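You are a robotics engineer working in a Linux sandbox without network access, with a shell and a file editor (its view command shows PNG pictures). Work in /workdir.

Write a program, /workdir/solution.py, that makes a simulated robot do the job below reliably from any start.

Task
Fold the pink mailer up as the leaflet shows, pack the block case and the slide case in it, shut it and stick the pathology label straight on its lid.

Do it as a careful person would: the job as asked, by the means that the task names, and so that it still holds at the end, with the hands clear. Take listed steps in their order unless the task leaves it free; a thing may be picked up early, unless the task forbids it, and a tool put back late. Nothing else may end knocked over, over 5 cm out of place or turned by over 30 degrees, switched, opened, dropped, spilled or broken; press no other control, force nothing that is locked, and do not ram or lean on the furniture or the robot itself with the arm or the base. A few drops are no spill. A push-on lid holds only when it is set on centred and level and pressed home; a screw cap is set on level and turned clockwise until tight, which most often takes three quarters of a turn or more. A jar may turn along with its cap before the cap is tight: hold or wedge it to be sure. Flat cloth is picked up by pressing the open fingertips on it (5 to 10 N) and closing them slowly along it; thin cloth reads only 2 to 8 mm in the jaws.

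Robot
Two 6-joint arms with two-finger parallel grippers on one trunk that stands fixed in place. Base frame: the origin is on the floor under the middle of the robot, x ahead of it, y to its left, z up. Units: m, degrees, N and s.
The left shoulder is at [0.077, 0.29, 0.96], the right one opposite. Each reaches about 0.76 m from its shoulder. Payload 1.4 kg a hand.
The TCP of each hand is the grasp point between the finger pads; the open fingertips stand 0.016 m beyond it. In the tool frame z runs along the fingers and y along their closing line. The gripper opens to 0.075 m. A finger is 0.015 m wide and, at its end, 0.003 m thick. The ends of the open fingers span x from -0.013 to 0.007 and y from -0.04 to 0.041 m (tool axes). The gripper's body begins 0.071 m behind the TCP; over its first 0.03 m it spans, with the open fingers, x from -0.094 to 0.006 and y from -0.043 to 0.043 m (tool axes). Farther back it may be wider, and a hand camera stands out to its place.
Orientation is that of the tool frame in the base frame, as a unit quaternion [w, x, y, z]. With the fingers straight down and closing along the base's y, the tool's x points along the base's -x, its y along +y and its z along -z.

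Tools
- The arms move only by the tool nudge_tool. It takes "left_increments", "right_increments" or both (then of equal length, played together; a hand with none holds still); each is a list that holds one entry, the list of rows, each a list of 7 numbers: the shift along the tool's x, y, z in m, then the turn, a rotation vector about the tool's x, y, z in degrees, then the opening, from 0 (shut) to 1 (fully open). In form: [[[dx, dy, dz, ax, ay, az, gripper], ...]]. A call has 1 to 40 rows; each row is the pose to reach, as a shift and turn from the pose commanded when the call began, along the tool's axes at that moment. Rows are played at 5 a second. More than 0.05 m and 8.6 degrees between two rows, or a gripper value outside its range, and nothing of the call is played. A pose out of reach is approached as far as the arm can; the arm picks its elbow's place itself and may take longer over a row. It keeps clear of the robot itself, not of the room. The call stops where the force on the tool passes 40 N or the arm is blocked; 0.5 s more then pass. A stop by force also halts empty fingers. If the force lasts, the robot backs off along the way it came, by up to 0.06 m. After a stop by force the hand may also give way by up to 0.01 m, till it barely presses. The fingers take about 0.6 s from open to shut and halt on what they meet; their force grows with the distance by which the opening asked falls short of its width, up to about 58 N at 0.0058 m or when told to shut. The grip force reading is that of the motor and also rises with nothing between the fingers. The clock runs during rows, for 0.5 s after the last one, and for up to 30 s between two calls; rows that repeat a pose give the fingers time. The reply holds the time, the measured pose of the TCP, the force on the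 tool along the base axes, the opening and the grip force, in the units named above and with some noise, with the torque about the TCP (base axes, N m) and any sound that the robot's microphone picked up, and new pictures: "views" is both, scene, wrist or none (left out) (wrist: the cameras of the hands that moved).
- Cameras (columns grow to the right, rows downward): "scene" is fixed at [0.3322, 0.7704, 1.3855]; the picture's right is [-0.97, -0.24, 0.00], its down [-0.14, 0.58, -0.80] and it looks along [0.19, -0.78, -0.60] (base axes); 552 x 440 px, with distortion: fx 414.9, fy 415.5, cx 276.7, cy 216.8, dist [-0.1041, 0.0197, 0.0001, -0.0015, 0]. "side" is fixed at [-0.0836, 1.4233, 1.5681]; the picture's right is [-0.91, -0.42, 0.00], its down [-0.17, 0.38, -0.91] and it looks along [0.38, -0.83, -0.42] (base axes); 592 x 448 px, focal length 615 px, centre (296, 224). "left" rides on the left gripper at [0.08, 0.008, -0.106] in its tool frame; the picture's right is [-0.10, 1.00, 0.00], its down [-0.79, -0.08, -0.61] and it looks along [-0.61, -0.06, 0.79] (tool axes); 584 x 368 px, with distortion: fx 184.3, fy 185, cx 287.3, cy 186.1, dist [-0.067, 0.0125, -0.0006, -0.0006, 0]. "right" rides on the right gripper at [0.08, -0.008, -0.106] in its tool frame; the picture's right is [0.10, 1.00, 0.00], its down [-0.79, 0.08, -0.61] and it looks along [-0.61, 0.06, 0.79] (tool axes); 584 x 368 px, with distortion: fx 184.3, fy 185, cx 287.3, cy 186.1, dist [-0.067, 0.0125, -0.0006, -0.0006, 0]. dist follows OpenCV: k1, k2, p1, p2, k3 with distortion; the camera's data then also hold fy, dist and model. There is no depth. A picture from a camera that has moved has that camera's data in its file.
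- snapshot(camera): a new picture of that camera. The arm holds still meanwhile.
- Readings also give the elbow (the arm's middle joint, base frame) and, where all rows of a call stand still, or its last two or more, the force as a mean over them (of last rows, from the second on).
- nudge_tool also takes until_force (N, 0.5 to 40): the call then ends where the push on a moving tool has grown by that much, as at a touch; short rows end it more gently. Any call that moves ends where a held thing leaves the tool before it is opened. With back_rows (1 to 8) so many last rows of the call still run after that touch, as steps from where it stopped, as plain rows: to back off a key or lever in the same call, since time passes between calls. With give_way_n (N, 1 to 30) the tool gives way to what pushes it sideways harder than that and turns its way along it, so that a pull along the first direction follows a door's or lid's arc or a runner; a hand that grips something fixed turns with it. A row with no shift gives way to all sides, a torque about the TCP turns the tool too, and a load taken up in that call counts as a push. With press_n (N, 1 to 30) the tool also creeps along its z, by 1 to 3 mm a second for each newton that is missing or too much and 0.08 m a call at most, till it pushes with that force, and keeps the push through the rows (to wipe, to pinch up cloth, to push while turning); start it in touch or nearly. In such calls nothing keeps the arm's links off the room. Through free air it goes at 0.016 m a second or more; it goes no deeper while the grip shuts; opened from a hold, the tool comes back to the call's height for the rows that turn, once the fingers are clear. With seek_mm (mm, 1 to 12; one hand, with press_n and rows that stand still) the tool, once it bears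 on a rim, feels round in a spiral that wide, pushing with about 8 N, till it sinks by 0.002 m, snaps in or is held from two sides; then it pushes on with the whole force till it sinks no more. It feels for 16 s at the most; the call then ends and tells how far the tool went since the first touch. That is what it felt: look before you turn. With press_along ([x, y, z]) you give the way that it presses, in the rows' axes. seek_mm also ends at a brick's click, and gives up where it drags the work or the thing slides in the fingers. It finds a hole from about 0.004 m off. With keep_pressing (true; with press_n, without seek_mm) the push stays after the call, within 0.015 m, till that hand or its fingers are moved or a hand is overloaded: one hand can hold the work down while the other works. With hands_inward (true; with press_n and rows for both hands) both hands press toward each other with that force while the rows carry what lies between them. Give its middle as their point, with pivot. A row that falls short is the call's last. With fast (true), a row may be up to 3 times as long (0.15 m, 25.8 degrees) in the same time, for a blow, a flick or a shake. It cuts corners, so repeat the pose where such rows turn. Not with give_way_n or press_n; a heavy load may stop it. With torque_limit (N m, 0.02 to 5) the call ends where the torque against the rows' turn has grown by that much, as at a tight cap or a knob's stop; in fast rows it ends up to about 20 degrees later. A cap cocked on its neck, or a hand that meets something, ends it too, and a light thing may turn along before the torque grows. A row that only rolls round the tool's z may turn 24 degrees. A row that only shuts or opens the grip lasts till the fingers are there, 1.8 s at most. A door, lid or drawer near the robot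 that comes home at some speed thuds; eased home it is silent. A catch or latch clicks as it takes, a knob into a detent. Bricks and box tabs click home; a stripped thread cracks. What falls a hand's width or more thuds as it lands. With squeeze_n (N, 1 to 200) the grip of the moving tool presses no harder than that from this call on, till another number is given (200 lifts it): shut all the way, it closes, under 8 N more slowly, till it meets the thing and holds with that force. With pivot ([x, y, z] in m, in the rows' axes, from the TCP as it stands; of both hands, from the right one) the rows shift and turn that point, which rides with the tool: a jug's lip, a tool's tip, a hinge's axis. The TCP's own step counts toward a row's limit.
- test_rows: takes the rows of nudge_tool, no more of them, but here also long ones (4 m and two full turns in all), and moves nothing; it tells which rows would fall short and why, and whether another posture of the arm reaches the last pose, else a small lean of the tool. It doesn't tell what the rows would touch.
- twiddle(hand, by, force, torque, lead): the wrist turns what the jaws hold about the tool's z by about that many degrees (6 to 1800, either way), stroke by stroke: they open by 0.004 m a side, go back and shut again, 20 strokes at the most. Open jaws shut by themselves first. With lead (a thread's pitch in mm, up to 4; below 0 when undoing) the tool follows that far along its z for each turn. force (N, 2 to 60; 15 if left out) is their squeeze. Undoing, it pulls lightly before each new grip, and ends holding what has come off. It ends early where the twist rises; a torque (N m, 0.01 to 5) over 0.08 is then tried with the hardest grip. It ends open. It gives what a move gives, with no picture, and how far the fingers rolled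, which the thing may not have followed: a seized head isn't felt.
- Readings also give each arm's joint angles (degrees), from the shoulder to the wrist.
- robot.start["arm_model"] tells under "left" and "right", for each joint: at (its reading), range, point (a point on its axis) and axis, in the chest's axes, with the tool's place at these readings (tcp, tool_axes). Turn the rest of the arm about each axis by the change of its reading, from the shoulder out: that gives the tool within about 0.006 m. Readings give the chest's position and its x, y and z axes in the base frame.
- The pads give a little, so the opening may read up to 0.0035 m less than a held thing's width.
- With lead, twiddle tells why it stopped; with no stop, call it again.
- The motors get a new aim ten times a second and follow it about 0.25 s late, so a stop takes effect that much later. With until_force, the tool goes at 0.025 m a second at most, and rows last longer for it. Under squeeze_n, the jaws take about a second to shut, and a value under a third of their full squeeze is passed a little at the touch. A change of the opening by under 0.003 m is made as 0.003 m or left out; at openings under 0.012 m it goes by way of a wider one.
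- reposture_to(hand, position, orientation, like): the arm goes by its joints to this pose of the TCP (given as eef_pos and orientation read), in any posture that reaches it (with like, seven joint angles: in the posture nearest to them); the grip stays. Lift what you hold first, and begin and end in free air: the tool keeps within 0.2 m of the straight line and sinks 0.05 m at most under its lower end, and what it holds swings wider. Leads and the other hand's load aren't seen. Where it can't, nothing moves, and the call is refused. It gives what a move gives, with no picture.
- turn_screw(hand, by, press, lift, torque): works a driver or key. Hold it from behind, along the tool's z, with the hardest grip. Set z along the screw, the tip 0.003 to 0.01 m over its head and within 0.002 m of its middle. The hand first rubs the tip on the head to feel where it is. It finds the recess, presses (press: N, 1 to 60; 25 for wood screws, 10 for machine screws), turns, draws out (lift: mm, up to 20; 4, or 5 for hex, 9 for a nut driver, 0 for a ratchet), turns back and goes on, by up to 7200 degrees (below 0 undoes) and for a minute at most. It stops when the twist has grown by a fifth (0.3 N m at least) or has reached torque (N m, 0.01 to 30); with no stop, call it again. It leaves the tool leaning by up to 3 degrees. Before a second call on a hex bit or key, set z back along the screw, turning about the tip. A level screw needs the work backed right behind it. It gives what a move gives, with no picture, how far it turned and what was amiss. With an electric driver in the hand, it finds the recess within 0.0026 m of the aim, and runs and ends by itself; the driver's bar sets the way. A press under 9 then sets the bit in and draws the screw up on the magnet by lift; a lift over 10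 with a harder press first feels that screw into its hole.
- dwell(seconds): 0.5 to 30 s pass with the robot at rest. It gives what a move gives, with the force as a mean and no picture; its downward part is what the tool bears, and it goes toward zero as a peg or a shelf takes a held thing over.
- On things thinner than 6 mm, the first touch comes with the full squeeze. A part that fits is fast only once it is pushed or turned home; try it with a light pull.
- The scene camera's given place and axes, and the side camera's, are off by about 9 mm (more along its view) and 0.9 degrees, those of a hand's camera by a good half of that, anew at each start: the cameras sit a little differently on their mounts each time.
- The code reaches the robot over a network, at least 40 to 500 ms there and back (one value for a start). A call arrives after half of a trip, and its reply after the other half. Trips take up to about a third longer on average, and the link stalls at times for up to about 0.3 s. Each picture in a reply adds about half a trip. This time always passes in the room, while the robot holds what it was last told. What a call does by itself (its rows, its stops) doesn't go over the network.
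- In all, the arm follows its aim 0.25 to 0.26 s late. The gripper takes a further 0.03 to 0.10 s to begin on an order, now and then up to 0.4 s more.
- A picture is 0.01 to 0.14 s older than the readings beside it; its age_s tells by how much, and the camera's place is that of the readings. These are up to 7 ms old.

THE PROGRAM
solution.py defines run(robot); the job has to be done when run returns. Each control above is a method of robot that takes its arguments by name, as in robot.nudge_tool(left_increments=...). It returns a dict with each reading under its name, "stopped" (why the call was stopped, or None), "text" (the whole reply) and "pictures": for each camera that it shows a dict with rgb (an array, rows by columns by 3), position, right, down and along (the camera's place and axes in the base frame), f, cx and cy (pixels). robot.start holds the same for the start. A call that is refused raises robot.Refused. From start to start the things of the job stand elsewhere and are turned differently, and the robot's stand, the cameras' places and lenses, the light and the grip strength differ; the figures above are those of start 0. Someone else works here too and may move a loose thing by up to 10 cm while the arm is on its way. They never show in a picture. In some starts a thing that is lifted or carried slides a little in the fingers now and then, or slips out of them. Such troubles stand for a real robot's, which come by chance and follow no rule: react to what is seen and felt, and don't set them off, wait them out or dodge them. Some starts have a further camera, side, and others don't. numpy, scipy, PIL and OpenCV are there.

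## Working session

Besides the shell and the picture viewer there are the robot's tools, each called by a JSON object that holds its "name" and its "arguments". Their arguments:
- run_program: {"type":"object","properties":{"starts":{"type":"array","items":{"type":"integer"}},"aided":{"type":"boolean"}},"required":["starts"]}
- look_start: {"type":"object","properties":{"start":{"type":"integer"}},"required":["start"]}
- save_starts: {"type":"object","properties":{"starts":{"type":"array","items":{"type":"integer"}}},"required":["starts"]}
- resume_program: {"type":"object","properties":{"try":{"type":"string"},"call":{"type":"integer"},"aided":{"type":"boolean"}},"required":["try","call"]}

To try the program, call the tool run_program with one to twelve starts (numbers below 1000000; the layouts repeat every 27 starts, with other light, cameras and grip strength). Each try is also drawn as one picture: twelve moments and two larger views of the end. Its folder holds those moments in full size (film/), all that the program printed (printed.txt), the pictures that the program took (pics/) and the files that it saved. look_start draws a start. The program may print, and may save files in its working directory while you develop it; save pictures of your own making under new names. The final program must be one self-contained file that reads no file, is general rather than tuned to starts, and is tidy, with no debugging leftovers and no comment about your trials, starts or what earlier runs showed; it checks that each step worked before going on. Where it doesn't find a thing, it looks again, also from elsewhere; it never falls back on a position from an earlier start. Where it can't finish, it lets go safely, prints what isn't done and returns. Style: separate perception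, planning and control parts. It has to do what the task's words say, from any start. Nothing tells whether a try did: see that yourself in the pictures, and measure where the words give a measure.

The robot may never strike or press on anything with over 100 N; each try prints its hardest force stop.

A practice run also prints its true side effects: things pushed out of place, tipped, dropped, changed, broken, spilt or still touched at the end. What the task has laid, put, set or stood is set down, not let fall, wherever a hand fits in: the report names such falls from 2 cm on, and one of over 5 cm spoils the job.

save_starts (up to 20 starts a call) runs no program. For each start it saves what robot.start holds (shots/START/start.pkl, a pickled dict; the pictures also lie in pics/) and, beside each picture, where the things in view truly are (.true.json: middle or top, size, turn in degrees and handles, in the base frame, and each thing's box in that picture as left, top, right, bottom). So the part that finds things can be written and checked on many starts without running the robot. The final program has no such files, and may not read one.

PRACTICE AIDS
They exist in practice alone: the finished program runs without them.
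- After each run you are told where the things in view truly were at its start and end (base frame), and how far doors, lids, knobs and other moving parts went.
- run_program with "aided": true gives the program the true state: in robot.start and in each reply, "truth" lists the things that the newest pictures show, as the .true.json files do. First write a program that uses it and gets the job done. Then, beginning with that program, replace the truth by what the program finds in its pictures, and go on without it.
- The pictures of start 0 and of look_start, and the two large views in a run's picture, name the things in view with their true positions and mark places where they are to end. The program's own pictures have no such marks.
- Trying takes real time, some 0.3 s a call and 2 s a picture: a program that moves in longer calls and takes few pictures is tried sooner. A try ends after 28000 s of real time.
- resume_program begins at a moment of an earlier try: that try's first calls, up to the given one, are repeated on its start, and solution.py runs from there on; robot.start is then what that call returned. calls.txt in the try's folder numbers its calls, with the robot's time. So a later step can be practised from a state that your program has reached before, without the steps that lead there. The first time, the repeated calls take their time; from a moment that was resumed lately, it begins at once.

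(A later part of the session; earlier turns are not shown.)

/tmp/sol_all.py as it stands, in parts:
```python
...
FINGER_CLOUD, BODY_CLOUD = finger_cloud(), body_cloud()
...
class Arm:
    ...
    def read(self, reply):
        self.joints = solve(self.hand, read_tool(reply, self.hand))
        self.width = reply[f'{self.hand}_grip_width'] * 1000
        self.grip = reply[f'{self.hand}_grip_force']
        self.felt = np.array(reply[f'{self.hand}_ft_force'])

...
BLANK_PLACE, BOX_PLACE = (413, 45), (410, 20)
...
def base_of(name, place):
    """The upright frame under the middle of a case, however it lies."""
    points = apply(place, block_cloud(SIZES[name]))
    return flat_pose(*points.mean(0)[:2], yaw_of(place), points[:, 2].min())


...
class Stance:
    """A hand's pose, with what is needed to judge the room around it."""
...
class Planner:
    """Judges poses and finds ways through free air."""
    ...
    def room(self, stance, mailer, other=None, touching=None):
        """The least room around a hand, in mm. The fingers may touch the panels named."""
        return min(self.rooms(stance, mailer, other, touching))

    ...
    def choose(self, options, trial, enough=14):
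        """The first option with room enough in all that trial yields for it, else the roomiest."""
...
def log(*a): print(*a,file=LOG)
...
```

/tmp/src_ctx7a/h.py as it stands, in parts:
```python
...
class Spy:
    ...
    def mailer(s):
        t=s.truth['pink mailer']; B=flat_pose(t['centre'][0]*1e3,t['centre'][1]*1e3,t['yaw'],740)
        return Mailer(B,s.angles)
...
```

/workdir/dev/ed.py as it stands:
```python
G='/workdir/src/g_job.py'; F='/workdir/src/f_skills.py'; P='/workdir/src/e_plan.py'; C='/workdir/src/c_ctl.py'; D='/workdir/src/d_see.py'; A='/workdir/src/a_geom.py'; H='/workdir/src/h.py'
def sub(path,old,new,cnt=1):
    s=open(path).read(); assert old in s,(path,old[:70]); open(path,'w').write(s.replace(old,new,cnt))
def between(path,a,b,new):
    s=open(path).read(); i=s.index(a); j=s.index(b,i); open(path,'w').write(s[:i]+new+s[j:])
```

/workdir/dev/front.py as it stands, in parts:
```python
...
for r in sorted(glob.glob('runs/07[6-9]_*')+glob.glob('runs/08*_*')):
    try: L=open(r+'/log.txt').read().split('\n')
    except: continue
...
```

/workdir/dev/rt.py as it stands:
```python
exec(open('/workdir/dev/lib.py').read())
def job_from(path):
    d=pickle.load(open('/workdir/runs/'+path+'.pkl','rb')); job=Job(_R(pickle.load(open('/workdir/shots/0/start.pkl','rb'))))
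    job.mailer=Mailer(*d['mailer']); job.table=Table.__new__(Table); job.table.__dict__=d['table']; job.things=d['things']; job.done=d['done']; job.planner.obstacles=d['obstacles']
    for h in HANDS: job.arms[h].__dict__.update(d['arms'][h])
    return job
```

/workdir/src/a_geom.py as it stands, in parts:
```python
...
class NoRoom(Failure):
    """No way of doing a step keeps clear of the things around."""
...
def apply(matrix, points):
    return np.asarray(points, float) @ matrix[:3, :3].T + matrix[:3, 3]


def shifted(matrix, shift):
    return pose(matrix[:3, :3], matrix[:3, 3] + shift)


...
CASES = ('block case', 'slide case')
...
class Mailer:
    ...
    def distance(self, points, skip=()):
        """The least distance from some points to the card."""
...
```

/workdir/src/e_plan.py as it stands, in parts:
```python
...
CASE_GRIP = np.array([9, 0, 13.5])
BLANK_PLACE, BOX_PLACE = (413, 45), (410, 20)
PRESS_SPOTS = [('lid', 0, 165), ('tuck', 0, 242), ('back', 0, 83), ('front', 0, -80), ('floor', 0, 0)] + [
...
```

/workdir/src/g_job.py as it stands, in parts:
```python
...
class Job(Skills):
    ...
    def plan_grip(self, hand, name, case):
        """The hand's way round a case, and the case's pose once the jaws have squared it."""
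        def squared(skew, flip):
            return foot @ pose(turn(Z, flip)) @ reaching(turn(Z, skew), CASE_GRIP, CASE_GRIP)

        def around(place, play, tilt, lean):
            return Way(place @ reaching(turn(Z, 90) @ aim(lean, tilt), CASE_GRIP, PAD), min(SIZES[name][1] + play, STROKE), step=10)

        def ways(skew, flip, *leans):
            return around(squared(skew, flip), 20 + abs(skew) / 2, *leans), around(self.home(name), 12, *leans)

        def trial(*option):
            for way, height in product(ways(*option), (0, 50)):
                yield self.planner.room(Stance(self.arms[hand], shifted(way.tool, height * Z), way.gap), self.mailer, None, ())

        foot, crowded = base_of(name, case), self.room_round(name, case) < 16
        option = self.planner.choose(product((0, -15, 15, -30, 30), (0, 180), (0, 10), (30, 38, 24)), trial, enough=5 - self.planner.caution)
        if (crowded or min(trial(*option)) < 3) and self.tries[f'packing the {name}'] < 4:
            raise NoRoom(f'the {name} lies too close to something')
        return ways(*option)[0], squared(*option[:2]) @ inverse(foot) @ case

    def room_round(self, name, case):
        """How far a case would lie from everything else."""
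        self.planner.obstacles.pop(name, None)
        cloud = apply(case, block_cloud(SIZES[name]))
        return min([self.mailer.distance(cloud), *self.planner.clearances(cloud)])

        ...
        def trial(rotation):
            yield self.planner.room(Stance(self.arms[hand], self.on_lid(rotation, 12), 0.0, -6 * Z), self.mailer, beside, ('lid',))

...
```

```bash
cd /workdir; grep -A8 "does not stay" runs/085_start101/log.txt | cut -c1-160; grep -n "BOARD_" src/a_geom.py; cat > /tmp/e.py <<'E'
exec(open('/workdir/dev/ed.py').read())
between(G,'''        def trial(*option):
            for way, height in product(ways(*option), (0, 50)):''','''        return ways(*option)[0]''','''        def trial(*option):
            for way, heights, margin in zip(ways(*option), ((0, 50), (3, 50)), (18, -40)):
                for stance in (Stance(self.arms[hand], shifted(way.tool, height * Z), way.gap) for height in heights):
                    yield self.planner.room(stance, self.mailer, None, ())
                    yield self.mailer.distance(apply(stance.tool, BODY_CLOUD)) - margin

        foot, crowded = base_of(name, case), self.room_round(name, case) < 16
        options = [(skew, flip, *leans) for skew, flip, leans in product((0, -15, 15, -30, 30), (0, 180), GRIP_LEANS)]
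        option = self.planner.choose(options, trial, enough=3 - self.planner.caution)
        if (crowded or min(trial(*option)) < 1) and self.tries[f'packing the {name}'] < 4:
            raise NoRoom(f'the {name} lies too close to something')
''')
sub(P,"BLANK_PLACE, BOX_PLACE","GRIP_LEANS = ((0, 30), (10, 33), (14, 35), (10, 36), (0, 37), (0, 26))\nBLANK_PLACE, BOX_PLACE")
E
python3 /tmp/e.py;  cat > dev/t4.py <<'E'
exec(open('/workdir/dev/rt.py').read())
import re
ch=Planner.choose
def spy(s,options,trial,enough=14):
    o=ch(s,options,trial,enough); print(o,np.array(list(trial(*o))).round(),end=' '); return o
Planner.choose=spy
for r in sorted(glob.glob('runs/'+sys.argv[1])):
    print(r[5:].replace('_start',':').ljust(7),end=' ')
    for name in CASES:
        m=re.search(r'== packing the %s \| call (\d+)'%name,open(r+'/log.txt').read())
        if not m: continue
        job=job_from(r[5:]+'/ck_'+m.group(1))
        try: job.plan_grip('right',name,job.things[name])
        except Exception as e: print('FAIL',repr(e)[:30],end=' ')
    print()
E
python3 dev/t4.py '08[345]_*' | sed 's/\. */ /g'
```

```text
 FAILURE the block case does not stay in place hover<pack
   296 travel<park L[-318 -103 173] e[-0.4 -1.5 -2.5] F[1 -2 -1] w26.5
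 FAILURE no free way for the right hand route<travel<park
   297 travel<park L[-318 -102 176] e[0.3 -1.0 -0.0] F[0 -1 -1] w26.5
   298 travel<visit L[-82 -115 114] e[-2.3 -3.4 -1.4] F[1 1 -0] w26.5
 SEE#46 0.16 2s NONE
   301 travel<visit L[-63 -33 171] e[-0.0 0.8 -3.3] F[-0 -1 -1] w26.5
 SEE#47 0.19 2s NONE
   304 travel<visit L[-81 -63 155] e[-1.2 -1.5 0.2] F[0 2 1] w26.5
166:BOARD_SIZE, BOARD_FROM_LABEL = (160, 320), (0, -50, 0)
083:55  (0, 0, 10, 33) [ 3 22 11 22 2 42 18 58 ] (0, 0, 0, 30) [20 22 20 22 5 49 15 55 ] 
083:56  (0, 0, 10, 36) [ 4 15 10 22 2 42 20 62 ] (0, 0, 0, 30) [20 9 20 22 9 49 13 53 ] 
083:57  (0, 0, 14, 35) [ 5 16 9 22 1 41 19 59 ] (15, 0, 0, 26) [20 3 20 22 3 43 4 44 ] 
083:58  (0, 0, 10, 36) [ 3 22 10 22 2 42 20 62 ] (0, 0, 0, 30) [20 22 20 22 6 49 12 52 ] 
083:59  (-30, 0, 0, 37) [ 3 22 13 22 2 44 20 65 ] 
083:60  (-15, 0, 10, 33) [ 2 22 5 22 3 43 17 57 ] (0, 0, 0, 30) [20 22 20 22 6 49 14 54 ] 
083:61  
083:62  (0, 0, 10, 36) [ 2 13 9 22 1 41 20 61 ] (0, 0, 0, 37) [20 8 20 22 3 44 20 65 ] 
083:64  (-15, 0, 10, 33) [ 3 22 6 22 2 42 17 57 ] (0, 0, 0, 30) [20 22 20 22 5 49 13 53 ] 
083:73  (0, 0, 10, 33) [ 4 16 11 22 4 44 14 54 ] (0, 0, 0, 30) [20 22 20 22 6 49 12 52 ] 
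083:79  (0, 0, 10, 36) [ 5 22 11 22 2 42 20 64 ] (0, 0, 0, 30) [20 22 20 22 7 49 14 54 ] 
083:80  (-15, 0, 10, 33) [ 3 22 6 22 3 43 16 56 ] (0, 0, 0, 30) [20 22 20 22 8 49 13 53 ] 
084:107 (0, 0, 10, 33) [ 3 22 10 22 3 43 15 55 ] (0, 0, 0, 30) [20 20 20 22 9 49 12 52 ] 
084:81  (0, 0, 10, 33) [ 5 22 12 22 3 43 15 55 ] (0, 0, 0, 30) [20 6 20 22 6 49 13 53 ] 
084:84  (0, 0, 10, 36) [ 5 22 12 22 2 42 20 61 ] (0, 0, 0, 37) [20 15 20 22 4 45 20 66 ] 
084:88  (-15, 0, 10, 33) [ 4 7 8 22 3 43 15 55 ] (0, 0, 0, 30) [20 13 20 22 7 49 12 52 ] 
084:90  
084:92  (0, 0, 10, 36) [ 3 22 11 22 2 42 20 61 ] (0, 0, 0, 30) [20 22 20 22 6 49 11 51 ] 
084:93  (-15, 0, 10, 33) [ 5 22 8 22 3 43 15 55 ] (0, 0, 0, 30) [20 22 20 22 5 49 12 52 ] 
084:94  (-15, 0, 10, 33) [ 3 22 5 22 3 43 20 62 ] (0, 0, 0, 30) [20 22 20 22 9 49 20 60 ] 
084:95  (0, 0, 10, 33) [ 4 22 11 22 2 42 16 56 ] (0, 0, 0, 30) [20 22 20 22 5 49 13 53 ] 
084:96  (0, 0, 10, 33) [ 3 22 11 22 2 42 16 56 ] (0, 0, 0, 30) [20 22 20 22 6 49 13 53 ] 
084:97  (-15, 0, 10, 33) [ 4 22 8 22 3 43 16 56 ] (0, 0, 0, 30) [20 5 20 12 6 49 14 54 ] 
084:99  (-15, 0, 10, 33) [ 6 20 9 22 3 43 16 56 ] (0, 0, 0, 37) [20 9 20 22 2 45 20 66 ] 
085:101 (0, 0, 10, 36) [ 3 22 10 22 2 42 20 63 ] 
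085:102 (0, 0, 10, 36) [ 4 22 11 22 2 42 20 61 ] (0, 0, 0, 30) [20 22 20 22 6 49 11 51 ] 
085:103 (0, 0, 10, 33) [ 5 22 13 22 3 43 15 55 ] (0, 0, 0, 30) [20 22 20 22 6 49 13 53 ] 
085:104 (0, 0, 10, 33) [ 4 22 11 22 3 43 16 56 ] (0, 0, 0, 30) [20 22 20 22 7 49 5 51 ] 
085:105 (0, 0, 10, 33) [ 4 22 12 22 3 43 16 56 ] (-30, 0, 0, 30) [20 3 20 9 6 49 12 52 ] 
085:106 (0, 0, 10, 33) [ 4 22 12 22 2 42 15 55 ] (0, 0, 0, 30) [20 22 20 22 6 49 10 50 ] 
085:63  (0, 0, 14, 35) [ 7 22 13 22 1 41 20 61 ] (0, 0, 0, 30) [20 7 20 10 5 49 12 52 ] 
085:86  (0, 0, 10, 33) [ 7 22 19 22 2 42 17 57 ] (0, 0, 0, 30) [20 22 20 22 6 49 15 55 ] 
085:89  (0, 0, 10, 36) [ 5 11 12 22 2 42 20 61 ] (-15, 0, 0, 30) [20 4 20 22 5 49 11 51 ] 
085:90  (0, 0, 14, 35) [ 7 22 12 22 2 42 20 61 ] (0, 0, 0, 30) [20 12 20 15 7 49 12 52 ] 
085:94  (0, 0, 10, 33) [ 2 22 11 22 2 42 16 56 ] (0, 0, 0, 30) [20 22 20 22 5 49 12 52 ] 
085:98  (0, 0, 10, 33) [ 5 22 13 22 3 43 17 57 ] (0, 0, 0, 30) [20 22 20 22 6 49 14 54 ] 
```

```bash
cd /workdir; wc src/*.py; cat src/f_skills.py
```

```text
   214    978   7985 src/a_geom.py
   139    882   6231 src/b_kin.py
   205   1035   9180 src/c_ctl.py
   535   3255  28020 src/d_see.py
   372   2323  18788 src/e_plan.py
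   301   1865  16780 src/f_skills.py
   699   4697  42260 src/g_job.py
   150    694  10031 src/h.py
  2615  15729 139275 total
# ----------------------------------------------------------------------------------------------
# Skills
# ----------------------------------------------------------------------------------------------

# Ways to hold a camera, each as (back, inward, spin), and for the survey with the fingertips' place.
SURVEY_VIEWS = (((0, 0, 0), (300, -130, 990)), ((15, 35, -55), (420, -70, 930)), ((10, 10, 90), (480, -250, 950)))
STUDY_VIEWS = (((0, 30, 0), (-30, -60, 70)), ((0, 10, 90), (0, -90, 70)), ((45, 10, 30), (-40, -40, 90)),
               ((15, 15, -60), (30, -110, 80)), ((10, 40, 60), (-30, -120, 100)))
LOW_VIEWS = ((15, 25, 20), (25, 35, 45), (5, 15, 0), (15, 45, 0), (30, 10, -20), (35, 45, 20))
SIDE_VIEWS = ((40, 35, 0), (30, 50, 30), (45, 15, 0), (55, 45, 0))
TOP_VIEWS = ((5, 10, 90), (12, 20, 70), (15, 0, 0), (20, 30, 45))
LABEL_VIEWS = ((0, 30, 90), (-10, 40, 90), (0, 45, 45), (10, 20, 90))
# The least opening that the jaws read when they pinch the card.
THINNEST = 0.8


class Skills:
    """What the hands and cameras can do, and what is known of the things."""

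    def __init__(self, robot):
        self.arms = Arms(robot)
        self.eyes = Eyes(self.arms)
        self.planner = Planner(self.arms)
        self.mailer = Mailer(flat_pose(450, 100, SQUARE, TABLE))
        self.table = None
        self.things = {}

    def turned(self, rotation):
        return self.mailer.place[:3, :3] @ rotation

    def travel(self, hand, goal, gap, then=(), load=NO_LOAD):
        """Go through free air to a goal, let the arm catch up, and play some more ways from there."""
        self.arms.move(**{hand: self.planner.route(hand, goal, gap, self.mailer, load) + ([Way(rows=2), *then] if then else [])})

    def park(self, hand):
        self.travel(hand, PARK[hand], self.arms[hand].gap)
        if self.arms[hand].adrift:
            self.arms.realign(hand)

    def make_way(self, hand, tool):
        """Park the other hand if it is idle and in the way of a pose."""
        other = self.planner.stance(OTHER[hand])
        if not other.force.any() and min(Stance(self.arms[hand], shifted(tool, rise * Z)).room_beside(other) for rise in (0, 40)) < 20:
            self.park(OTHER[hand])

    def retreat(self, hand, away):
        """Where a hand can go when it is to leave a given way."""
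        goal = self.arms[hand].goal
        ends = (shifted(goal, away), shifted(goal, 30 * Z), backed_off(goal, 30))
        return next((end for end in ends if joint_room(hand, end) > -3), goal)

    def let_up(self, hand):
        self.arms.move(hold=0, **{hand: [Way(force=NO_FORCE, rows=2), Way(self.retreat(hand, 25 * Z))]})

    def let_go(self, hand, gap, away=None):
        """Ease off, open the jaws and leave, along the fingers unless told otherwise."""
        end = self.retreat(hand, -45 * self.arms[hand].goal[:3, 2] if away is None else away)
        self.arms.move(hold=0, options={'squeeze_n': 200}, **{
            hand: [Way(force=NO_FORCE, rows=2), Way(gap=gap, rows=1), Way(rows=1), Way(end, step=14)]})

    def rise(self, hand, ways, height=30):
        """Play some ways and leave upward."""
        last = [self.arms[hand].goal, *(way.tool for way in ways if way.tool is not None)][-1]
        self.arms.move(hold=0, **{hand: [*ways, Way(shifted(last, height * Z), force=NO_FORCE)]})

    def withdraw(self):
        """Let go of whatever is touched and bring both hands to rest."""
        for (hand, arm), (away, near) in product(self.arms.items(), ((None, 15), (45 * Z, 10))):
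            if arm.force.any() or self.mailer.distance(apply(arm.tool, hand_cloud(arm.width))) < near:
                with suppress(Failure):
                    self.let_go(hand, max(arm.gap, 20) if arm.gap < 40 else STROKE, away)
        for hand in (*HANDS, HANDS[0]):
            with suppress(Failure):
                self.park(hand)

    def visit(self, hand, tools, ousting=True):
        """Bring a hand to each of some poses that it can get to, if need be and allowed by parking the other."""
        for tool in tools:
            with suppress(Failure):
                if joint_room(hand, tool) > 3:
                    if ousting:
                        self.make_way(hand, tool)
                    if self.planner.room(Stance(self.arms[hand], tool, self.arms[hand].gap), self.mailer) > 8:
                        self.travel(hand, tool, self.arms[hand].gap)
                        yield

    def pictures_from(self, views, origin):
        pictures = []
        for hand, sign in SIDES.items():
            tools = [reaching(facing(hand, *view), origin + np.multiply(tip, (1, sign, 1))) for view, tip in views]
            for _ in self.visit(hand, tools):
                pictures += self.eyes.take(hand)
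            self.park(hand)
        return pictures

    def survey(self):
        """Find the blank, the free room on the table and the other things."""
        self.withdraw()
        for origin in ((0, 40, 0), (-30, 90, -30), (30, -20, 30)):
            pictures = self.pictures_from(SURVEY_VIEWS, np.array(origin))
            blank = self.eyes.calibrate(pictures, find_mailer(pictures, self.mailer, 280, 180))
            if blank:
                self.mailer, self.survey_pictures = blank, pictures
                return self.map_table()
        raise Failure('the mailer was not found')

    def map_table(self):
        self.table = Table(self.survey_pictures)
        for name in SIZES:
            self.note(name, find_thing(self.survey_pictures, name, self.mailer.place[2, 3] + HEIGHTS[name]))
        if 'label' in self.things:
            self.table.take_up(self.things['label'] @ pose(position=BOARD_FROM_LABEL), np.divide(BOARD_SIZE, 2))

    def study(self):
        """Look at the blank closely from many sides, to learn where the fingertips truly are."""
        pictures = self.pictures_from(STUDY_VIEWS, self.mailer.place[:3, 3])
        blank = self.eyes.calibrate(pictures, self.mailer)
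        if not blank:
            raise Failure('the pictures of the blank disagree')
        self.mailer = blank
        self.map_table()

    def note(self, name, place):
        if place is not None:
            self.things[name] = place
            self.planner.avoid(name, place)

    def glance(self, unsure=()):
        """See the mailer from where the hands are. Returns whether that worked."""
        seen = track_mailer(self.eyes.take(), self.mailer, unsure)
        self.mailer = seen or self.mailer
        return seen is not None

    def look(self, hand, expected=()):
        """See where the mailer stands and whether some creases are folded as expected."""
        self.mailer = self.mailer.folded(dict(expected))
        middle = np.mean([self.mailer.point(name, *PANELS[name].outline.mean(0)) for name in ('floor', *expected)], 0)
        views, distance = (SIDE_VIEWS, 310) if self.mailer.angles['back'] > 40 else (LOW_VIEWS, 240)
        for looker in [hand] if self.arms[OTHER[hand]].force.any() else [hand, OTHER[hand]]:
            tools = [viewpoint(facing(looker, *view), middle, distance) for view in views]
            tools += [viewpoint(facing(looker, *view), middle + 30 * Z, 290) for view in LOW_VIEWS + TOP_VIEWS]
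            for _ in islice(self.visit(looker, tools), 3):
                if self.glance(list(expected)):
                    return
        raise Failure('the mailer is not to be seen')

    def spot(self, name, hand='right'):
        """Look for a case or the label: from where the hand is, where it was, and then all about."""
        z = self.mailer.place[2, 3] + HEIGHTS[name]
        targets = [place[:3, 3] for key, place in self.things.items() if key == name]
        targets += [np.array([x, y, z]) for x, y in ((500, -200), (630, -230), (450, -50), (450, -340))]
        tools = [viewpoint(facing(hand, *view), target, 250) for view in ((20, 0, 0), (10, 10, 90)) for target in targets]
        for _ in chain([None], self.visit(hand, tools)):
            place = find_thing(self.eyes.take(hand), name, z)
            if place is not None:
                self.note(name, place)
                return place
        raise Failure(f'the {name} was not found')

    def hover(self, name, above, gap, hand='right'):
        """Go to the pose that above gives for a thing's place, until the thing is seen to stay where it was."""
        place = self.things[name] if name in self.things else self.spot(name)
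        for _ in range(3):
            self.travel(hand, above(place), gap)
            place = self.spot(name)
            if apart(above(place), self.arms[hand].tool)[0] < 14:
                return place
        raise Failure(f'the {name} does not stay in place')

    def fit_beside(self, hand, holders, touching, works, enough=14):
        """An option of the other hand's work, and a stance for this hand, that leave each other room.

        works gives the scenes of that work for each of its options."""
        stances = {option: [Stance(self.arms[OTHER[hand]], *scene.way[:3]) for scene in scenes]
                   for option, scenes in works.items()}

        def trial(option, holder):
            yield self.planner.room(holder, self.mailer, Stance(self.arms[OTHER[hand]], PARK[OTHER[hand]]), touching)
            for worker, (_, mailer, touched) in zip(stances[option], works[option]):
                yield self.planner.room(worker, mailer, holder, touched)
                yield self.planner.room(holder, mailer, worker, touching)

        option, holder = self.planner.choose(product(works, holders), trial, enough)
        self.make_way(hand, holder.tool)
        return option, holder

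    def approach(self, hand, tool, gap):
        """Bring a hand close to the mailer that nothing holds, and see that it still stands where it did.

        Returns the mailer as it stands to this hand."""
        self.travel(hand, tool, gap)
        own, *others = self.eyes.take(hand) if self.arms[OTHER[hand]].force.any() else self.eyes.take(hand, OTHER[hand])
        seen = track_mailer([own, *others], self.mailer, ()) or self.mailer
        doubt = (12 if self.mailer.angles['back'] > 70 else 7) + min(self.planner.caution, 7)
        if max(apart(seen.place, self.mailer.place)) > doubt:
            self.mailer = seen
            raise Failure('the mailer has moved')
        return Mailer(own.eye(np.zeros(6)) @ inverse(own.eye()) @ seen.place, seen.angles)

    def hold_down(self, hand, spots, force, works, backs=(0, 15, -15), enough=14):
        """Press the mailer on the table with shut fingers. Returns an option of works that leaves room."""
        sign, arm = SIDES[hand], self.arms[hand]
        holders = [Stance(self.arms[hand], reaching(self.turned(aim(back, -sign * inward, sign * spin)),
                                         apply(self.mailer.place, (*spot, CARD))), 0.0, -force * Z)
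                   for spot, back, inward, spin in product(spots, backs, (30, 42, 18, 52), (0, 45, 90))]
        holders.sort(key=lambda holder: max(apart(arm.goal, holder.tool)) >= 8)
        option, holder = self.fit_beside(hand, holders, FLAT_HELD, works, enough)
        if arm.force.any():
            if max(apart(arm.goal, holder.tool)) < 8:
                self.arms.move(**{hand: [Way(force=holder.force, rows=2)]})
                return option
            self.let_up(hand)
        self.approach(hand, shifted(holder.tool, 18 * Z), 0.0)
        self.arms.move(**{hand: [Way(holder.tool, step=7), Way(force=holder.force, rows=3)]})
        return option

    def hold_floor(self, hand, force, works, enough=14):
        return self.hold_down(hand, [(x * SIDES[hand], 24) for x in (25, 50)], force, works, enough=enough)

    def hold_wall(self, hand, works):
        """Hold the box by its front wall. Returns an option of works that leaves room."""
        sign, arm = SIDES[hand], self.arms[hand]
        holders = [self.planner.stance(hand)] if arm.force.any() else [
            Stance(self.arms[hand], self.pinch_way(self.mailer, 'front', (x * sign, -104), aim(0, -sign * inward, spin * sign)).tool,
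                   0.0, -14 * Z) for x, inward, spin in product((42, 52), (30, 42, 18), (90, -90))]
        option, holder = self.fit_beside(hand, holders, ('front',), works)
        if not arm.force.any():
            self.approach(hand, shifted(holder.tool, 40 * Z), 26.0)
            self.arms.move(**{hand: [Way(holder.tool, step=10)]})
            self.arms.settle(hand)
            self.arms.move(**{hand: [Way(gap=0.0, rows=1), Way(rows=1), Way(force=holder.force, rows=2)]})
            self.check_pinch(hand)
        return option

    def catch(self, hand, swing, push, angle):
        """Take a flat flap's edge on a finger's pad, from the table, and bend the flap up."""
        arm, length, line = self.arms[hand], swing.length, swing.outward + swing.skew
        self.travel(hand, swing.tool(length + 6, 18), swing.gap, then=[
            Way(swing.tool(length + 6, 5), step=8), Way(swing.tool(length + 6, 0), force=-3 * Z, rows=3)])
        swing.foot = swing.foot + swing.tip(arm.tool)[1] * Z
        force = -3 * Z - (push + 1) * line
        self.arms.move(**{hand: [Way(swing.tool(length, 0), force=-3 * Z - 2 * line, rows=3), Way(force=force, rows=3)]})
        for _ in range(2):
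            if swing.tip(arm.tool)[0] > length + 1:
                force = force + 1.5 * Z - line
                self.arms.move(**{hand: [Way(force=force, rows=3)]})
        for _ in range(2):
            if swing.tip(arm.tool)[1] > 1.3:
                force = force - 2.5 * Z
                self.arms.move(**{hand: [Way(force=force + push * line, rows=2), Way(force=force, rows=2)]})
        self.arms.move(hold=0, **{hand: [swing.way(a, inward=push, load=load)._replace(rows=3) for a, load in ((1, 0.3), (6, 1))]})
        self.follow(hand, [swing.way(a, inward=push, step=step) for a, step in ((14, 4), (22, 4), ((22 + angle) / 2, 6), (angle, 7))], Z)
        rest = rest_angle(angle)
        return [swing.way((angle + rest) / 2, inward=push / 2, load=0.5), swing.way(rest, load=0),
                Way(swing.tool(length + 6, length * sin(rest) + 2), step=9)]

    def check_pinch(self, hand):
        if self.arms[hand].width < THINNEST:
            raise Failure('the card is not between the fingers')

    def pinch_way(self, mailer, name, spot, rotation, force=NO_FORCE, step=8):
        return Way(reaching(self.turned(rotation), mailer.point(name, *spot), PAD), 0.0, force, step)

    def bend(self, hand, swing, depth, angle, end, load, stride=22):
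        """Follow a fold's arc, pushing the harder the more the finger lags. Returns the angle reached."""
        arm = self.arms[hand]
        for _ in range(int((end - angle) / stride) + 3):
            target = min(angle + stride, end)
            self.arms.move(hold=0, **{hand: [swing.rolling(a, depth, load=load) for a in ((angle + target) / 2, target)]})
            lag = wrap(swing.bearing(arm.goal) - swing.bearing(arm.tool))
            angle, load = target - lag, np.clip(load + 0.02 * lag, 0.7, 2.6)
            if angle > end - 4:
                break
        return angle

    def push_over(self, hand, swings, hold, depth, angle, seconds, load=1.0, beyond=0.0):
        """Fold a raised flap to an angle and some mm beyond, hold it for a while, and see how far it springs back."""
        name, rest, arm = swings[0].name, rest_angle(angle), self.arms[hand]
        start = self.mailer.angles[name]
        swing = hold(works={swing: [swing.scene(swing.rolling(a, depth), a) for a in (angle, (angle + start) / 2, start)]
                            for swing in swings})
        behind = shifted(swing.rolling(start, depth).tool, 12 * swing.outward)
        self.travel(hand, backed_off(behind, depth + 15), 0.0, then=[
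            Way(behind, step=10), swing.rolling(start, depth, load=0), swing.rolling(start + 15, depth, load=0.6)])
        self.bend(hand, swing, depth, start + 15, angle, load)
        if beyond:
            self.arms.move(hold=0, **{hand: [Way(shifted(arm.goal, beyond * unit(arm.force)), rows=2)]})
        self.arms.wait(seconds)
        back = [swing.rolling(a, depth, step=10, load=share)
                for a, share in zip(np.linspace(angle, rest - 6, 4)[1:], (0.6, 0.2, 0))]
        self.arms.move(**{hand: back + [Way(backed_off(back[-1].tool, 35), force=NO_FORCE)]})
        self.look(hand, {name: rest + 8})

    def follow(self, hand, ways, axes=(1, 1, 1)):
        """Play a path way by way, and after each make up for the force that was misjudged along some axes."""
        arm, extra = self.arms[hand], NO_FORCE
        for way in ways:
            self.arms.move(hold=0, **{hand: [way._replace(force=way.force + extra)]})
            extra = np.clip(extra - 0.5 * TIP_STIFFNESS * arm.lag * axes, -4, 4)
```

```bash
cd /workdir; cat src/e_plan.py
```

```text
# ----------------------------------------------------------------------------------------------
# Planning
# ----------------------------------------------------------------------------------------------

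UPRIGHT = np.array([[0, -1, 0], [-1, 0, 0], [0, 0, -1.0]])
PARK = {hand: pose(DOWN, (310, -340 * SIDES[hand], 930)) for hand in HANDS}
FLAT_HELD = ('floor', 'left outer', 'right outer')
SHANK = np.tile(FINGER_CLOUD[:, 2] < 2, 2)
LIFT_LEANS = ((0, 12), (0, 22), (12, 22), (20, 26))
LIFT_GAP = 42.0
CREASE_MOMENT = 1.45
NO_LOAD = np.zeros((0, 3))
SQUARE = -90
CASE_GRIP = np.array([9, 0, 13.5])
GRIP_LEANS = ((0, 30), (10, 33), (14, 35), (10, 36), (0, 37), (0, 26))
BLANK_PLACE, BOX_PLACE = (413, 45), (410, 20)
PRESS_SPOTS = [('lid', 0, 165), ('tuck', 0, 242), ('back', 0, 83), ('front', 0, -80), ('floor', 0, 0)] + [
    (f'{side} {name}', sign * x, y) for side, sign in SIDES.items()
    for name, x, y in (('inner', 184, 0), ('outer', 115, 0), ('front ear', 102, -80), ('back ear', 102, 80), ('wing', 95, 170))]

# A moment of some work: the hand's place, the mailer's shape and the panels that are touched.
Scene = namedtuple('Scene', 'way mailer touched')


def aim(back=0.0, right=0.0, spin=0.0):
    """A tool rotation in the mailer's frame: fingers down and closing along x, then spun about
    the vertical, then pointed toward the lid and toward the right by so many degrees."""
    return turn(Y, -right) @ turn(X, back) @ turn(Z, spin) @ UPRIGHT


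def facing(hand, back, inward, spin):
    """The same in the base frame, mirrored for the left hand."""
    return turn(Z, SQUARE) @ aim(back, -SIDES[hand] * inward, SIDES[hand] * spin)


def reaching(rotation, point, with_point=TIP):
    """The tool's pose that brings a point of the tool to a point in space."""
    return pose(rotation, point - rotation @ with_point)


def backed_off(tool, distance):
    return shifted(tool, -distance * tool[:3, 2])


def viewpoint(rotation, target, distance):
    """The tool's pose from which its camera has a point, so far off, well clear of the fingers."""
    return reaching(rotation, target, np.array([80 - distance * sin(14), 0, distance * cos(14) - 106]))


def finger_point(rotation, facing, gap, depth=0.0):
    """The point of the tool, so far up the fingers, that meets a flap first when moved a given way.

    With open jaws it lies on the trailing finger's pad, with shut jaws on the leading side."""
    z = TIP[2] - depth
    back, thickness = np.interp(z, FINGER_Z, FINGER_BACK), np.interp(z, FINGER_Z, FINGER_THICKNESS)
    along, across = facing @ rotation[:, :2]
    y = -np.sign(across) * gap / 2 if gap else np.clip(20 * across, -thickness, thickness)
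    return np.array([np.clip(TIP[0] + 40 * along, back, 7), y, z])


def block_cloud(size):
    """Points all over a block that stands on the origin."""
    steps = [np.linspace(-half, half, int(half / 4) + 2) for half in np.divide(size, 2)]
    return np.array(list(product(*steps))) + (0, 0, size[2] / 2)


def base_of(name, place):
    """The upright frame under the middle of a case, however it lies."""
    points = apply(place, block_cloud(SIZES[name]))
    return flat_pose(*points.mean(0)[:2], yaw_of(place), points[:, 2].min())


def crease_moment(name):
    """The moment in N mm that it takes to fold a crease."""
    _, _, (x, y, _), outline = PANELS[name]
    return CREASE_MOMENT * np.ptp(outline @ (y, -x))


def rest_angle(angle):
    """Where a crease comes to rest after a short fold to an angle."""
    return 0.55 * (angle - 11)


def footprint(mailer):
    """Points along the edges of the card that lies low, in the mailer's frame."""
    points = np.vstack([apply(frame, np.pad(sheet.points[::4], ((0, 0), (0, 1))))
                        for frame, sheet, _ in mailer_faces(Mailer(pose(), mailer.angles))])
    return points[points[:, 2] < 60]


def placed(points, places):
    """Where points lie on the table for each (x, y, yaw)."""
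    places = np.asarray(places, float)[..., None]
    spots = (points[:, 0] + 1j * points[:, 1]) * np.exp(1j * np.radians(places[..., 2, :]))
    return np.stack([spots.real + places[..., 0, :], spots.imag + places[..., 1, :]], -1)


def place_of(mailer):
    return np.r_[mailer.place[:2, 3], yaw_of(mailer.place)]


def working_room(table, mailer, places):
    """For each place, the room that is left for the mailer and for the fingers that lift its flaps."""
    landings = [(0, -130 if mailer.angles['front'] < 25 else -60, 0)]
    landings += [(228 * sign, -15, 0) for side, sign in SIDES.items() if mailer.angles[f'{side} outer'] < 45]
    landings += [(140 * sign, 76, 0) for side, sign in SIDES.items() if mailer.angles[f'{side} back ear'] < 10]
    clear = table.clearance(placed(np.vstack([footprint(mailer), landings]), places)).min(-1) - 5
    return np.minimum(clear, table.inside(placed(np.array(landings), places)).min(-1))


def working_place(table, mailer):
    """The place nearest to the arms' middle that has room to work, or else the roomiest."""
    wished = BOX_PLACE if mailer.angles['left outer'] > 80 else BLANK_PLACE
    places = np.array(list(product(wished[0] + np.arange(0, 160, 5), wished[1] + np.arange(0, 240, 5), [SQUARE])))
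    lack = np.maximum(8 - working_room(table, mailer, places), 0)
    return places[np.argmin(np.linalg.norm(places[:, :2] - wished, axis=1) + 20 * lack)]


def next_stop(table, mailer, target):
    """The first stop on a way that slides and turns the blank to a target, clear of other things."""
    start, points, balance = place_of(mailer), footprint(mailer), np.array([[0, 45.0]])
    clear = min(12, table.clearance(placed(points, start)).min())
    inside = min(60, table.inside(placed(balance, start)).min())
    short = wrap(target[2] - start[2])
    ways = [np.array([start, (*target[:2], start[2] + short)])]
    for swing, x, y, shares in product((short, short - np.copysign(360, short)), range(340, 560, 20), range(-20, 360, 20),
                                       ((0, 1), (0.5, 0.5))):
        ways.append(np.array([start, *((x, y, start[2] + share * swing) for share in shares), (*target[:2], start[2] + swing)]))

    def lengths(way):
        return np.linalg.norm(np.diff(way, axis=0) * (1, 1, 2.5), axis=1)

    def cost(way):
        places = np.vstack([np.linspace(a, b, int(length / 20) + 2) for a, b, length in zip(way, way[1:], lengths(way))])
        lack = max(clear - table.clearance(placed(points, places)).min(), inside - table.inside(placed(balance, places)).min(), 0)
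        return lengths(way).sum() + 50 * (lengths(way) > 12).sum() + 60 * lack

    way = min(ways, key=cost)
    return next((stop for stop, length in zip(way[1:], lengths(way)) if length > 12), way[-1])


class Swing:
    """The way of a finger that folds a flap about its crease from behind."""

    def __init__(self, mailer, name, spot, rotation, gap=0.0, anchor=None, sway=0.0):
        parent, hinge, outward, _ = PANELS[name]
        frame = mailer.frames()[parent]
        self.mailer, self.name, self.gap, self.sway = mailer, name, gap, sway
        self.rotation = mailer.place[:3, :3] @ rotation
        self.outward, self.up = frame[:3, :3] @ outward, frame[:3, 2]
        self.length = (np.r_[spot, 0] - hinge) @ outward
        self.foot = apply(frame, (*spot, 0)) - self.length * self.outward
        self.moment = crease_moment(name)
        line = outward if anchor is None else np.r_[np.subtract(spot, anchor), 0]
        self.skew = frame[:3, :3] @ (line / (line @ outward) - outward)

    def tool(self, out, up, depth=0.0, facing=None):
        point = finger_point(self.rotation, -self.outward if facing is None else facing, self.gap, depth)
        return reaching(self.rotation, self.foot + out * self.outward + up * self.up, point)

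    def tip(self, tool):
        """How far out from the crease, and how high, the fingertip stands."""
        offset = apply(tool, finger_point(self.rotation, -self.outward, self.gap)) - self.foot
        return offset @ self.outward, offset @ self.up

    def bearing(self, tool):
        out, up = self.tip(tool)
        return np.degrees(np.arctan2(up, out))

    def way(self, angle, radius=None, depth=0.0, inward=0.0, load=1.0, step=7.0):
        """The finger, so far up from its tip, behind the flap: folding it and pushing toward the crease."""
        radius = radius or self.length
        along = cos(angle) * self.outward + sin(angle) * self.up
        across = cos(angle) * self.up - sin(angle) * self.outward
        tool = self.tool(radius * cos(angle) + HALF_CARD * sin(angle),
                         HALF_CARD + radius * sin(angle) + (min(load, 1) * self.sway - HALF_CARD) * cos(angle),
                         depth, None if self.gap else across)
        return Way(tool, self.gap, load * self.moment / radius * across - inward * (along + self.skew), step)

    def rolling(self, angle, depth, **options):
        """Like way, but so that nothing slides: the flap's edge rests so far up the finger
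        until the flap has passed the finger's slope, and from there on the tip pushes."""
        slope = np.degrees(np.arctan2(-self.rotation[:, 2] @ self.up, -self.rotation[:, 2] @ self.outward))
        if angle < slope:
            return self.way(angle, depth=depth, inward=2 * (1 - angle / slope), **options)
        hinge = np.cross(self.outward, self.up)
        slant = self.rotation[:, 2] @ hinge
        way = self.way(angle, self.length - depth * np.sqrt(1 - slant ** 2), **options)
        return way._replace(tool=shifted(way.tool, depth * slant * hinge))

    def scene(self, way, angle):
        return Scene(way, self.mailer.folded({self.name: angle}), (self.name,))

    def catching(self, push, angle, *touched):
        """The scenes in which the flat flap is caught by its edge and bent to an angle."""
        return [self.scene(self.way(a, inward=push), a)._replace(touched=(self.name, *touched)) for a in (angle, 0)]


class Stance:
    """A hand's pose, with what is needed to judge the room around it."""

    def __init__(self, arm, tool, gap=0.0, force=NO_FORCE, load=NO_LOAD):
        hand = arm.hand
        self.hand, self.tool, self.gap, self.force = hand, tool, gap, force
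        self.joint_room = joint_room(hand, tool)
        if self.joint_room < -6:
            return
        joints = solve(hand, tool)
        strain = yielding(hand, joints, force) if force.any() else 0
        excess = max(1, np.linalg.norm(strain) / MOST_STRAIN)
        self.force, self.command = force / excess, forward(hand, joints - arm.offsets + strain / excess)
        self.joint_room = min(self.joint_room + 3, joint_room(hand, self.command))
        self.cloud = apply(tool, np.vstack([hand_cloud(gap), load]))
        self.centres = arm_spheres(hand, tool)[:13]

    def room_beside(self, other):
        if min(self.joint_room, other.joint_room) < -6:
            return -50.0
        room = arms_apart({self.hand: self.command, other.hand: other.command})
        room = max(room - 36, (room - 5) / 5)
        if apart(self.tool, other.tool)[0] > 450:
            return room
        for first, second in ((self, other), (other, self)):
            tree = cKDTree(first.cloud)
            room = min(room, (tree.query(second.centres)[0] - RADII[:13]).min())
        return min(room, tree.query(self.cloud, distance_upper_bound=60)[0].min() - 8, 50)


class Planner:
    """Judges poses and finds ways through free air."""

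    def __init__(self, arms):
        self.arms = arms
        self.obstacles = {}
        self.caution = 0

    def avoid(self, name, place):
        """Keep the hands off a case, or off the label and the feeder under it."""
        if name == 'label':
            self.obstacles['label'] = place @ pose(position=-15 * Z), np.divide(SIZES[name], 2) + (6, 6, 20)
            self.obstacles['feeder'] = place @ pose(position=(0, 40, -37)), np.array([50, 55, 37])
        else:
            self.obstacles[name] = place @ pose(position=SIZES[name][2] / 2 * Z), np.divide(SIZES[name], 2)

    def clearances(self, cloud):
        return [(abs(apply(inverse(place), cloud)) - half_size).max(1).min() for place, half_size in self.obstacles.values()]

    def stance(self, hand):
        arm = self.arms[hand]
        return Stance(arm, arm.goal, arm.gap, arm.force)

    def rooms(self, stance, mailer, other, touching):
        if stance.joint_room < -6:
            return [stance.joint_room - 20]
        cloud, fingers = stance.cloud, 2 * len(FINGER_CLOUD)
        rooms = [3 * stance.joint_room, off_trunk(stance.hand, stance.command),
                 mailer.distance(stance.centres[-7:]) - 20, stance.room_beside(other or self.stance(OTHER[stance.hand]))]
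        if touching is None:
            rooms += [cloud[:, 2].min() - mailer.place[2, 3], mailer.distance(cloud)]
        else:
            rooms += [cloud[fingers:, 2].min() - mailer.place[2, 3], mailer.distance(cloud[fingers:]),
                      2 * mailer.distance(cloud[:fingers][SHANK], touching) + 3]
        return rooms + self.clearances(cloud)

    def room(self, stance, mailer, other=None, touching=None):
        """The least room around a hand, in mm. The fingers may touch the panels named."""
        return min(self.rooms(stance, mailer, other, touching))

    def trial(self, hand, scenes):
        """The room in each scene of some work, with the other hand where it is."""
        for way, mailer, touched in scenes:
            yield self.room(Stance(self.arms[hand], *way[:3]), mailer, None, touched)

    def choose(self, options, trial, enough=14):
        """The first option with room enough in all that trial yields for it, else the roomiest."""
        most, best = -np.inf, None
        for option in options:
            least = np.inf
            for room in trial(*option):
                least = min(least, room)
                if least <= most:
                    break
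            else:
                most, best = least, option
            if most >= enough + self.caution:
                break
        if most < 0:
            raise NoRoom('there is no room for the hands')
        return best

    def stroke(self, table, mailer, stop):
        """How far toward a stop both hands can drag the blank, and their poses row by row."""
        start, z = place_of(mailer), mailer.place[2, 3]
        spots = [np.array([x, y, CARD]) for name, x, y in PRESS_SPOTS if mailer.point(name, x, y)[2] < z + CARD]

        def moment(share, lean, *pair):
            place = flat_pose(*(start + share * (stop - start)), z)
            return place, {hand: reaching(facing(hand, 20, lean, 0), apply(place, spot))
                           for hand, spot in zip(HANDS, pair)}

        def worth(share, lean, *pair):
            tips = placed(np.array(pair), np.linspace(start, start + share * (stop - start), 5))
            if table.inside(tips).min() < 18 or (tips[:, 0, 1] - tips[:, 1, 1]).min() < 90:
                return 0
            stretch = np.linalg.norm(tips - [shoulder(hand)[:2] for hand in HANDS], axis=2).max()
            return 400 + 200 * share + min(np.linalg.norm(pair[0] - pair[1]), 300) - 0.5 * stretch - lean

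        def trial(share, *option):
            for part in (0, share, share / 2):
                place, tools = moment(part, *option)
                left, right = (Stance(self.arms[hand], shifted(tool, 5 * Z)) for hand, tool in tools.items())
                yield min(self.room(one, Mailer(place, mailer.angles), other, PANELS) for one, other in ((left, right), (right, left)))

        most = min(1, 65 / (abs(stop[2] - start[2]) + 1))
        options = [(share * most, lean, *pair) for share, lean, pair in product((1, 0.7, 0.4), (20, 38), permutations(spots, 2))]
        options = sorted((option for option in options if worth(*option)), key=lambda option: -worth(*option))
        share, *option = self.choose(options[:150], trial, enough=10)
        count = int(share * np.linalg.norm((stop - start) * (1, 1, 3)) / 9) + 3
        return moment(share, *option)[0], [moment(part, *option)[1] for part in np.linspace(0, share, count)]

    def joint_line(self, hand, start, end):
        first, last = solve(hand, start), solve(hand, end)
        count = int(max(apart(start, end)[0] / 35, abs(last - first).max() / 6.5)) + 1
        return [forward(hand, first + (last - first) * (step + 1) / count) for step in range(count)]

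    def route(self, hand, goal, gap, mailer, load=NO_LOAD):
        """Ways from where the hand is to a goal, around whatever stands between."""
        arm = self.arms[hand]
        if joint_room(hand, goal) < -6:
            raise Failure(f'a place is out of the {hand} arm\'s reach')
        wide = max(gap, arm.gap, arm.width)

        def raised(tool, rise):
            for back in (0, 30, 60, 100):
                above = shifted(tool, rise * Z + back * unit((shoulder(hand) - tool[:3, 3]) * (1, 1, 0)))
                if joint_room(hand, above) > 0:
                    return [above]
            return []

        def before(tool):
            front = shifted(tool, mailer.place[:3, :3] @ (0, -70, 30))
            return [front] if joint_room(hand, front) > 0 else []

        detours = [[]] + [raised(arm.goal, first) + middle + raised(goal, second)
                          for middle in ([], [PARK[hand]])
                          for first, second in ((40, 40), (0, 90), (90, 0), (90, 90), (160, 160))]
        detours += [[PARK[hand], *before(goal)], [*before(arm.goal), PARK[hand]], before(arm.goal) + before(goal)]
        detours += [[backed_off(arm.goal, 60), *detour] for detour in detours[:5]
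                    if joint_room(hand, backed_off(arm.goal, 60)) > 0]
        other = self.stance(OTHER[hand])

        def room_at(tool):
            return self.room(Stance(self.arms[hand], tool, wide, load=load), mailer, other)

        # A way may be as tight as its ends are, but only near them.
        ends = [(end, room_at(end) - 1) for end in (arm.goal, goal)]
        best = (-np.inf, None)
        for detour in detours:
            stops = [arm.goal, *detour, goal]
            tools = [tool for a, b in zip(stops, stops[1:]) for tool in self.joint_line(hand, a, b)]
            rooms = np.array([room_at(tool) for tool in tools])
            wanted = np.array([min(14, *(np.interp(apart(tool, end)[0], (50, 110), (room, max(room, 8))) for end, room in ends))
                               for tool in tools])
            if (rooms >= np.minimum(wanted, 2)).all() and min(rooms - wanted) > best[0]:
                best = (min(rooms - wanted), tools)
            if best[0] >= 0:
                break
        if best[1] is None:
            raise Failure(f'no free way for the {hand} hand')
        return [Way(tool, gap, NO_FORCE, rows=1) for tool in best[1]]
```

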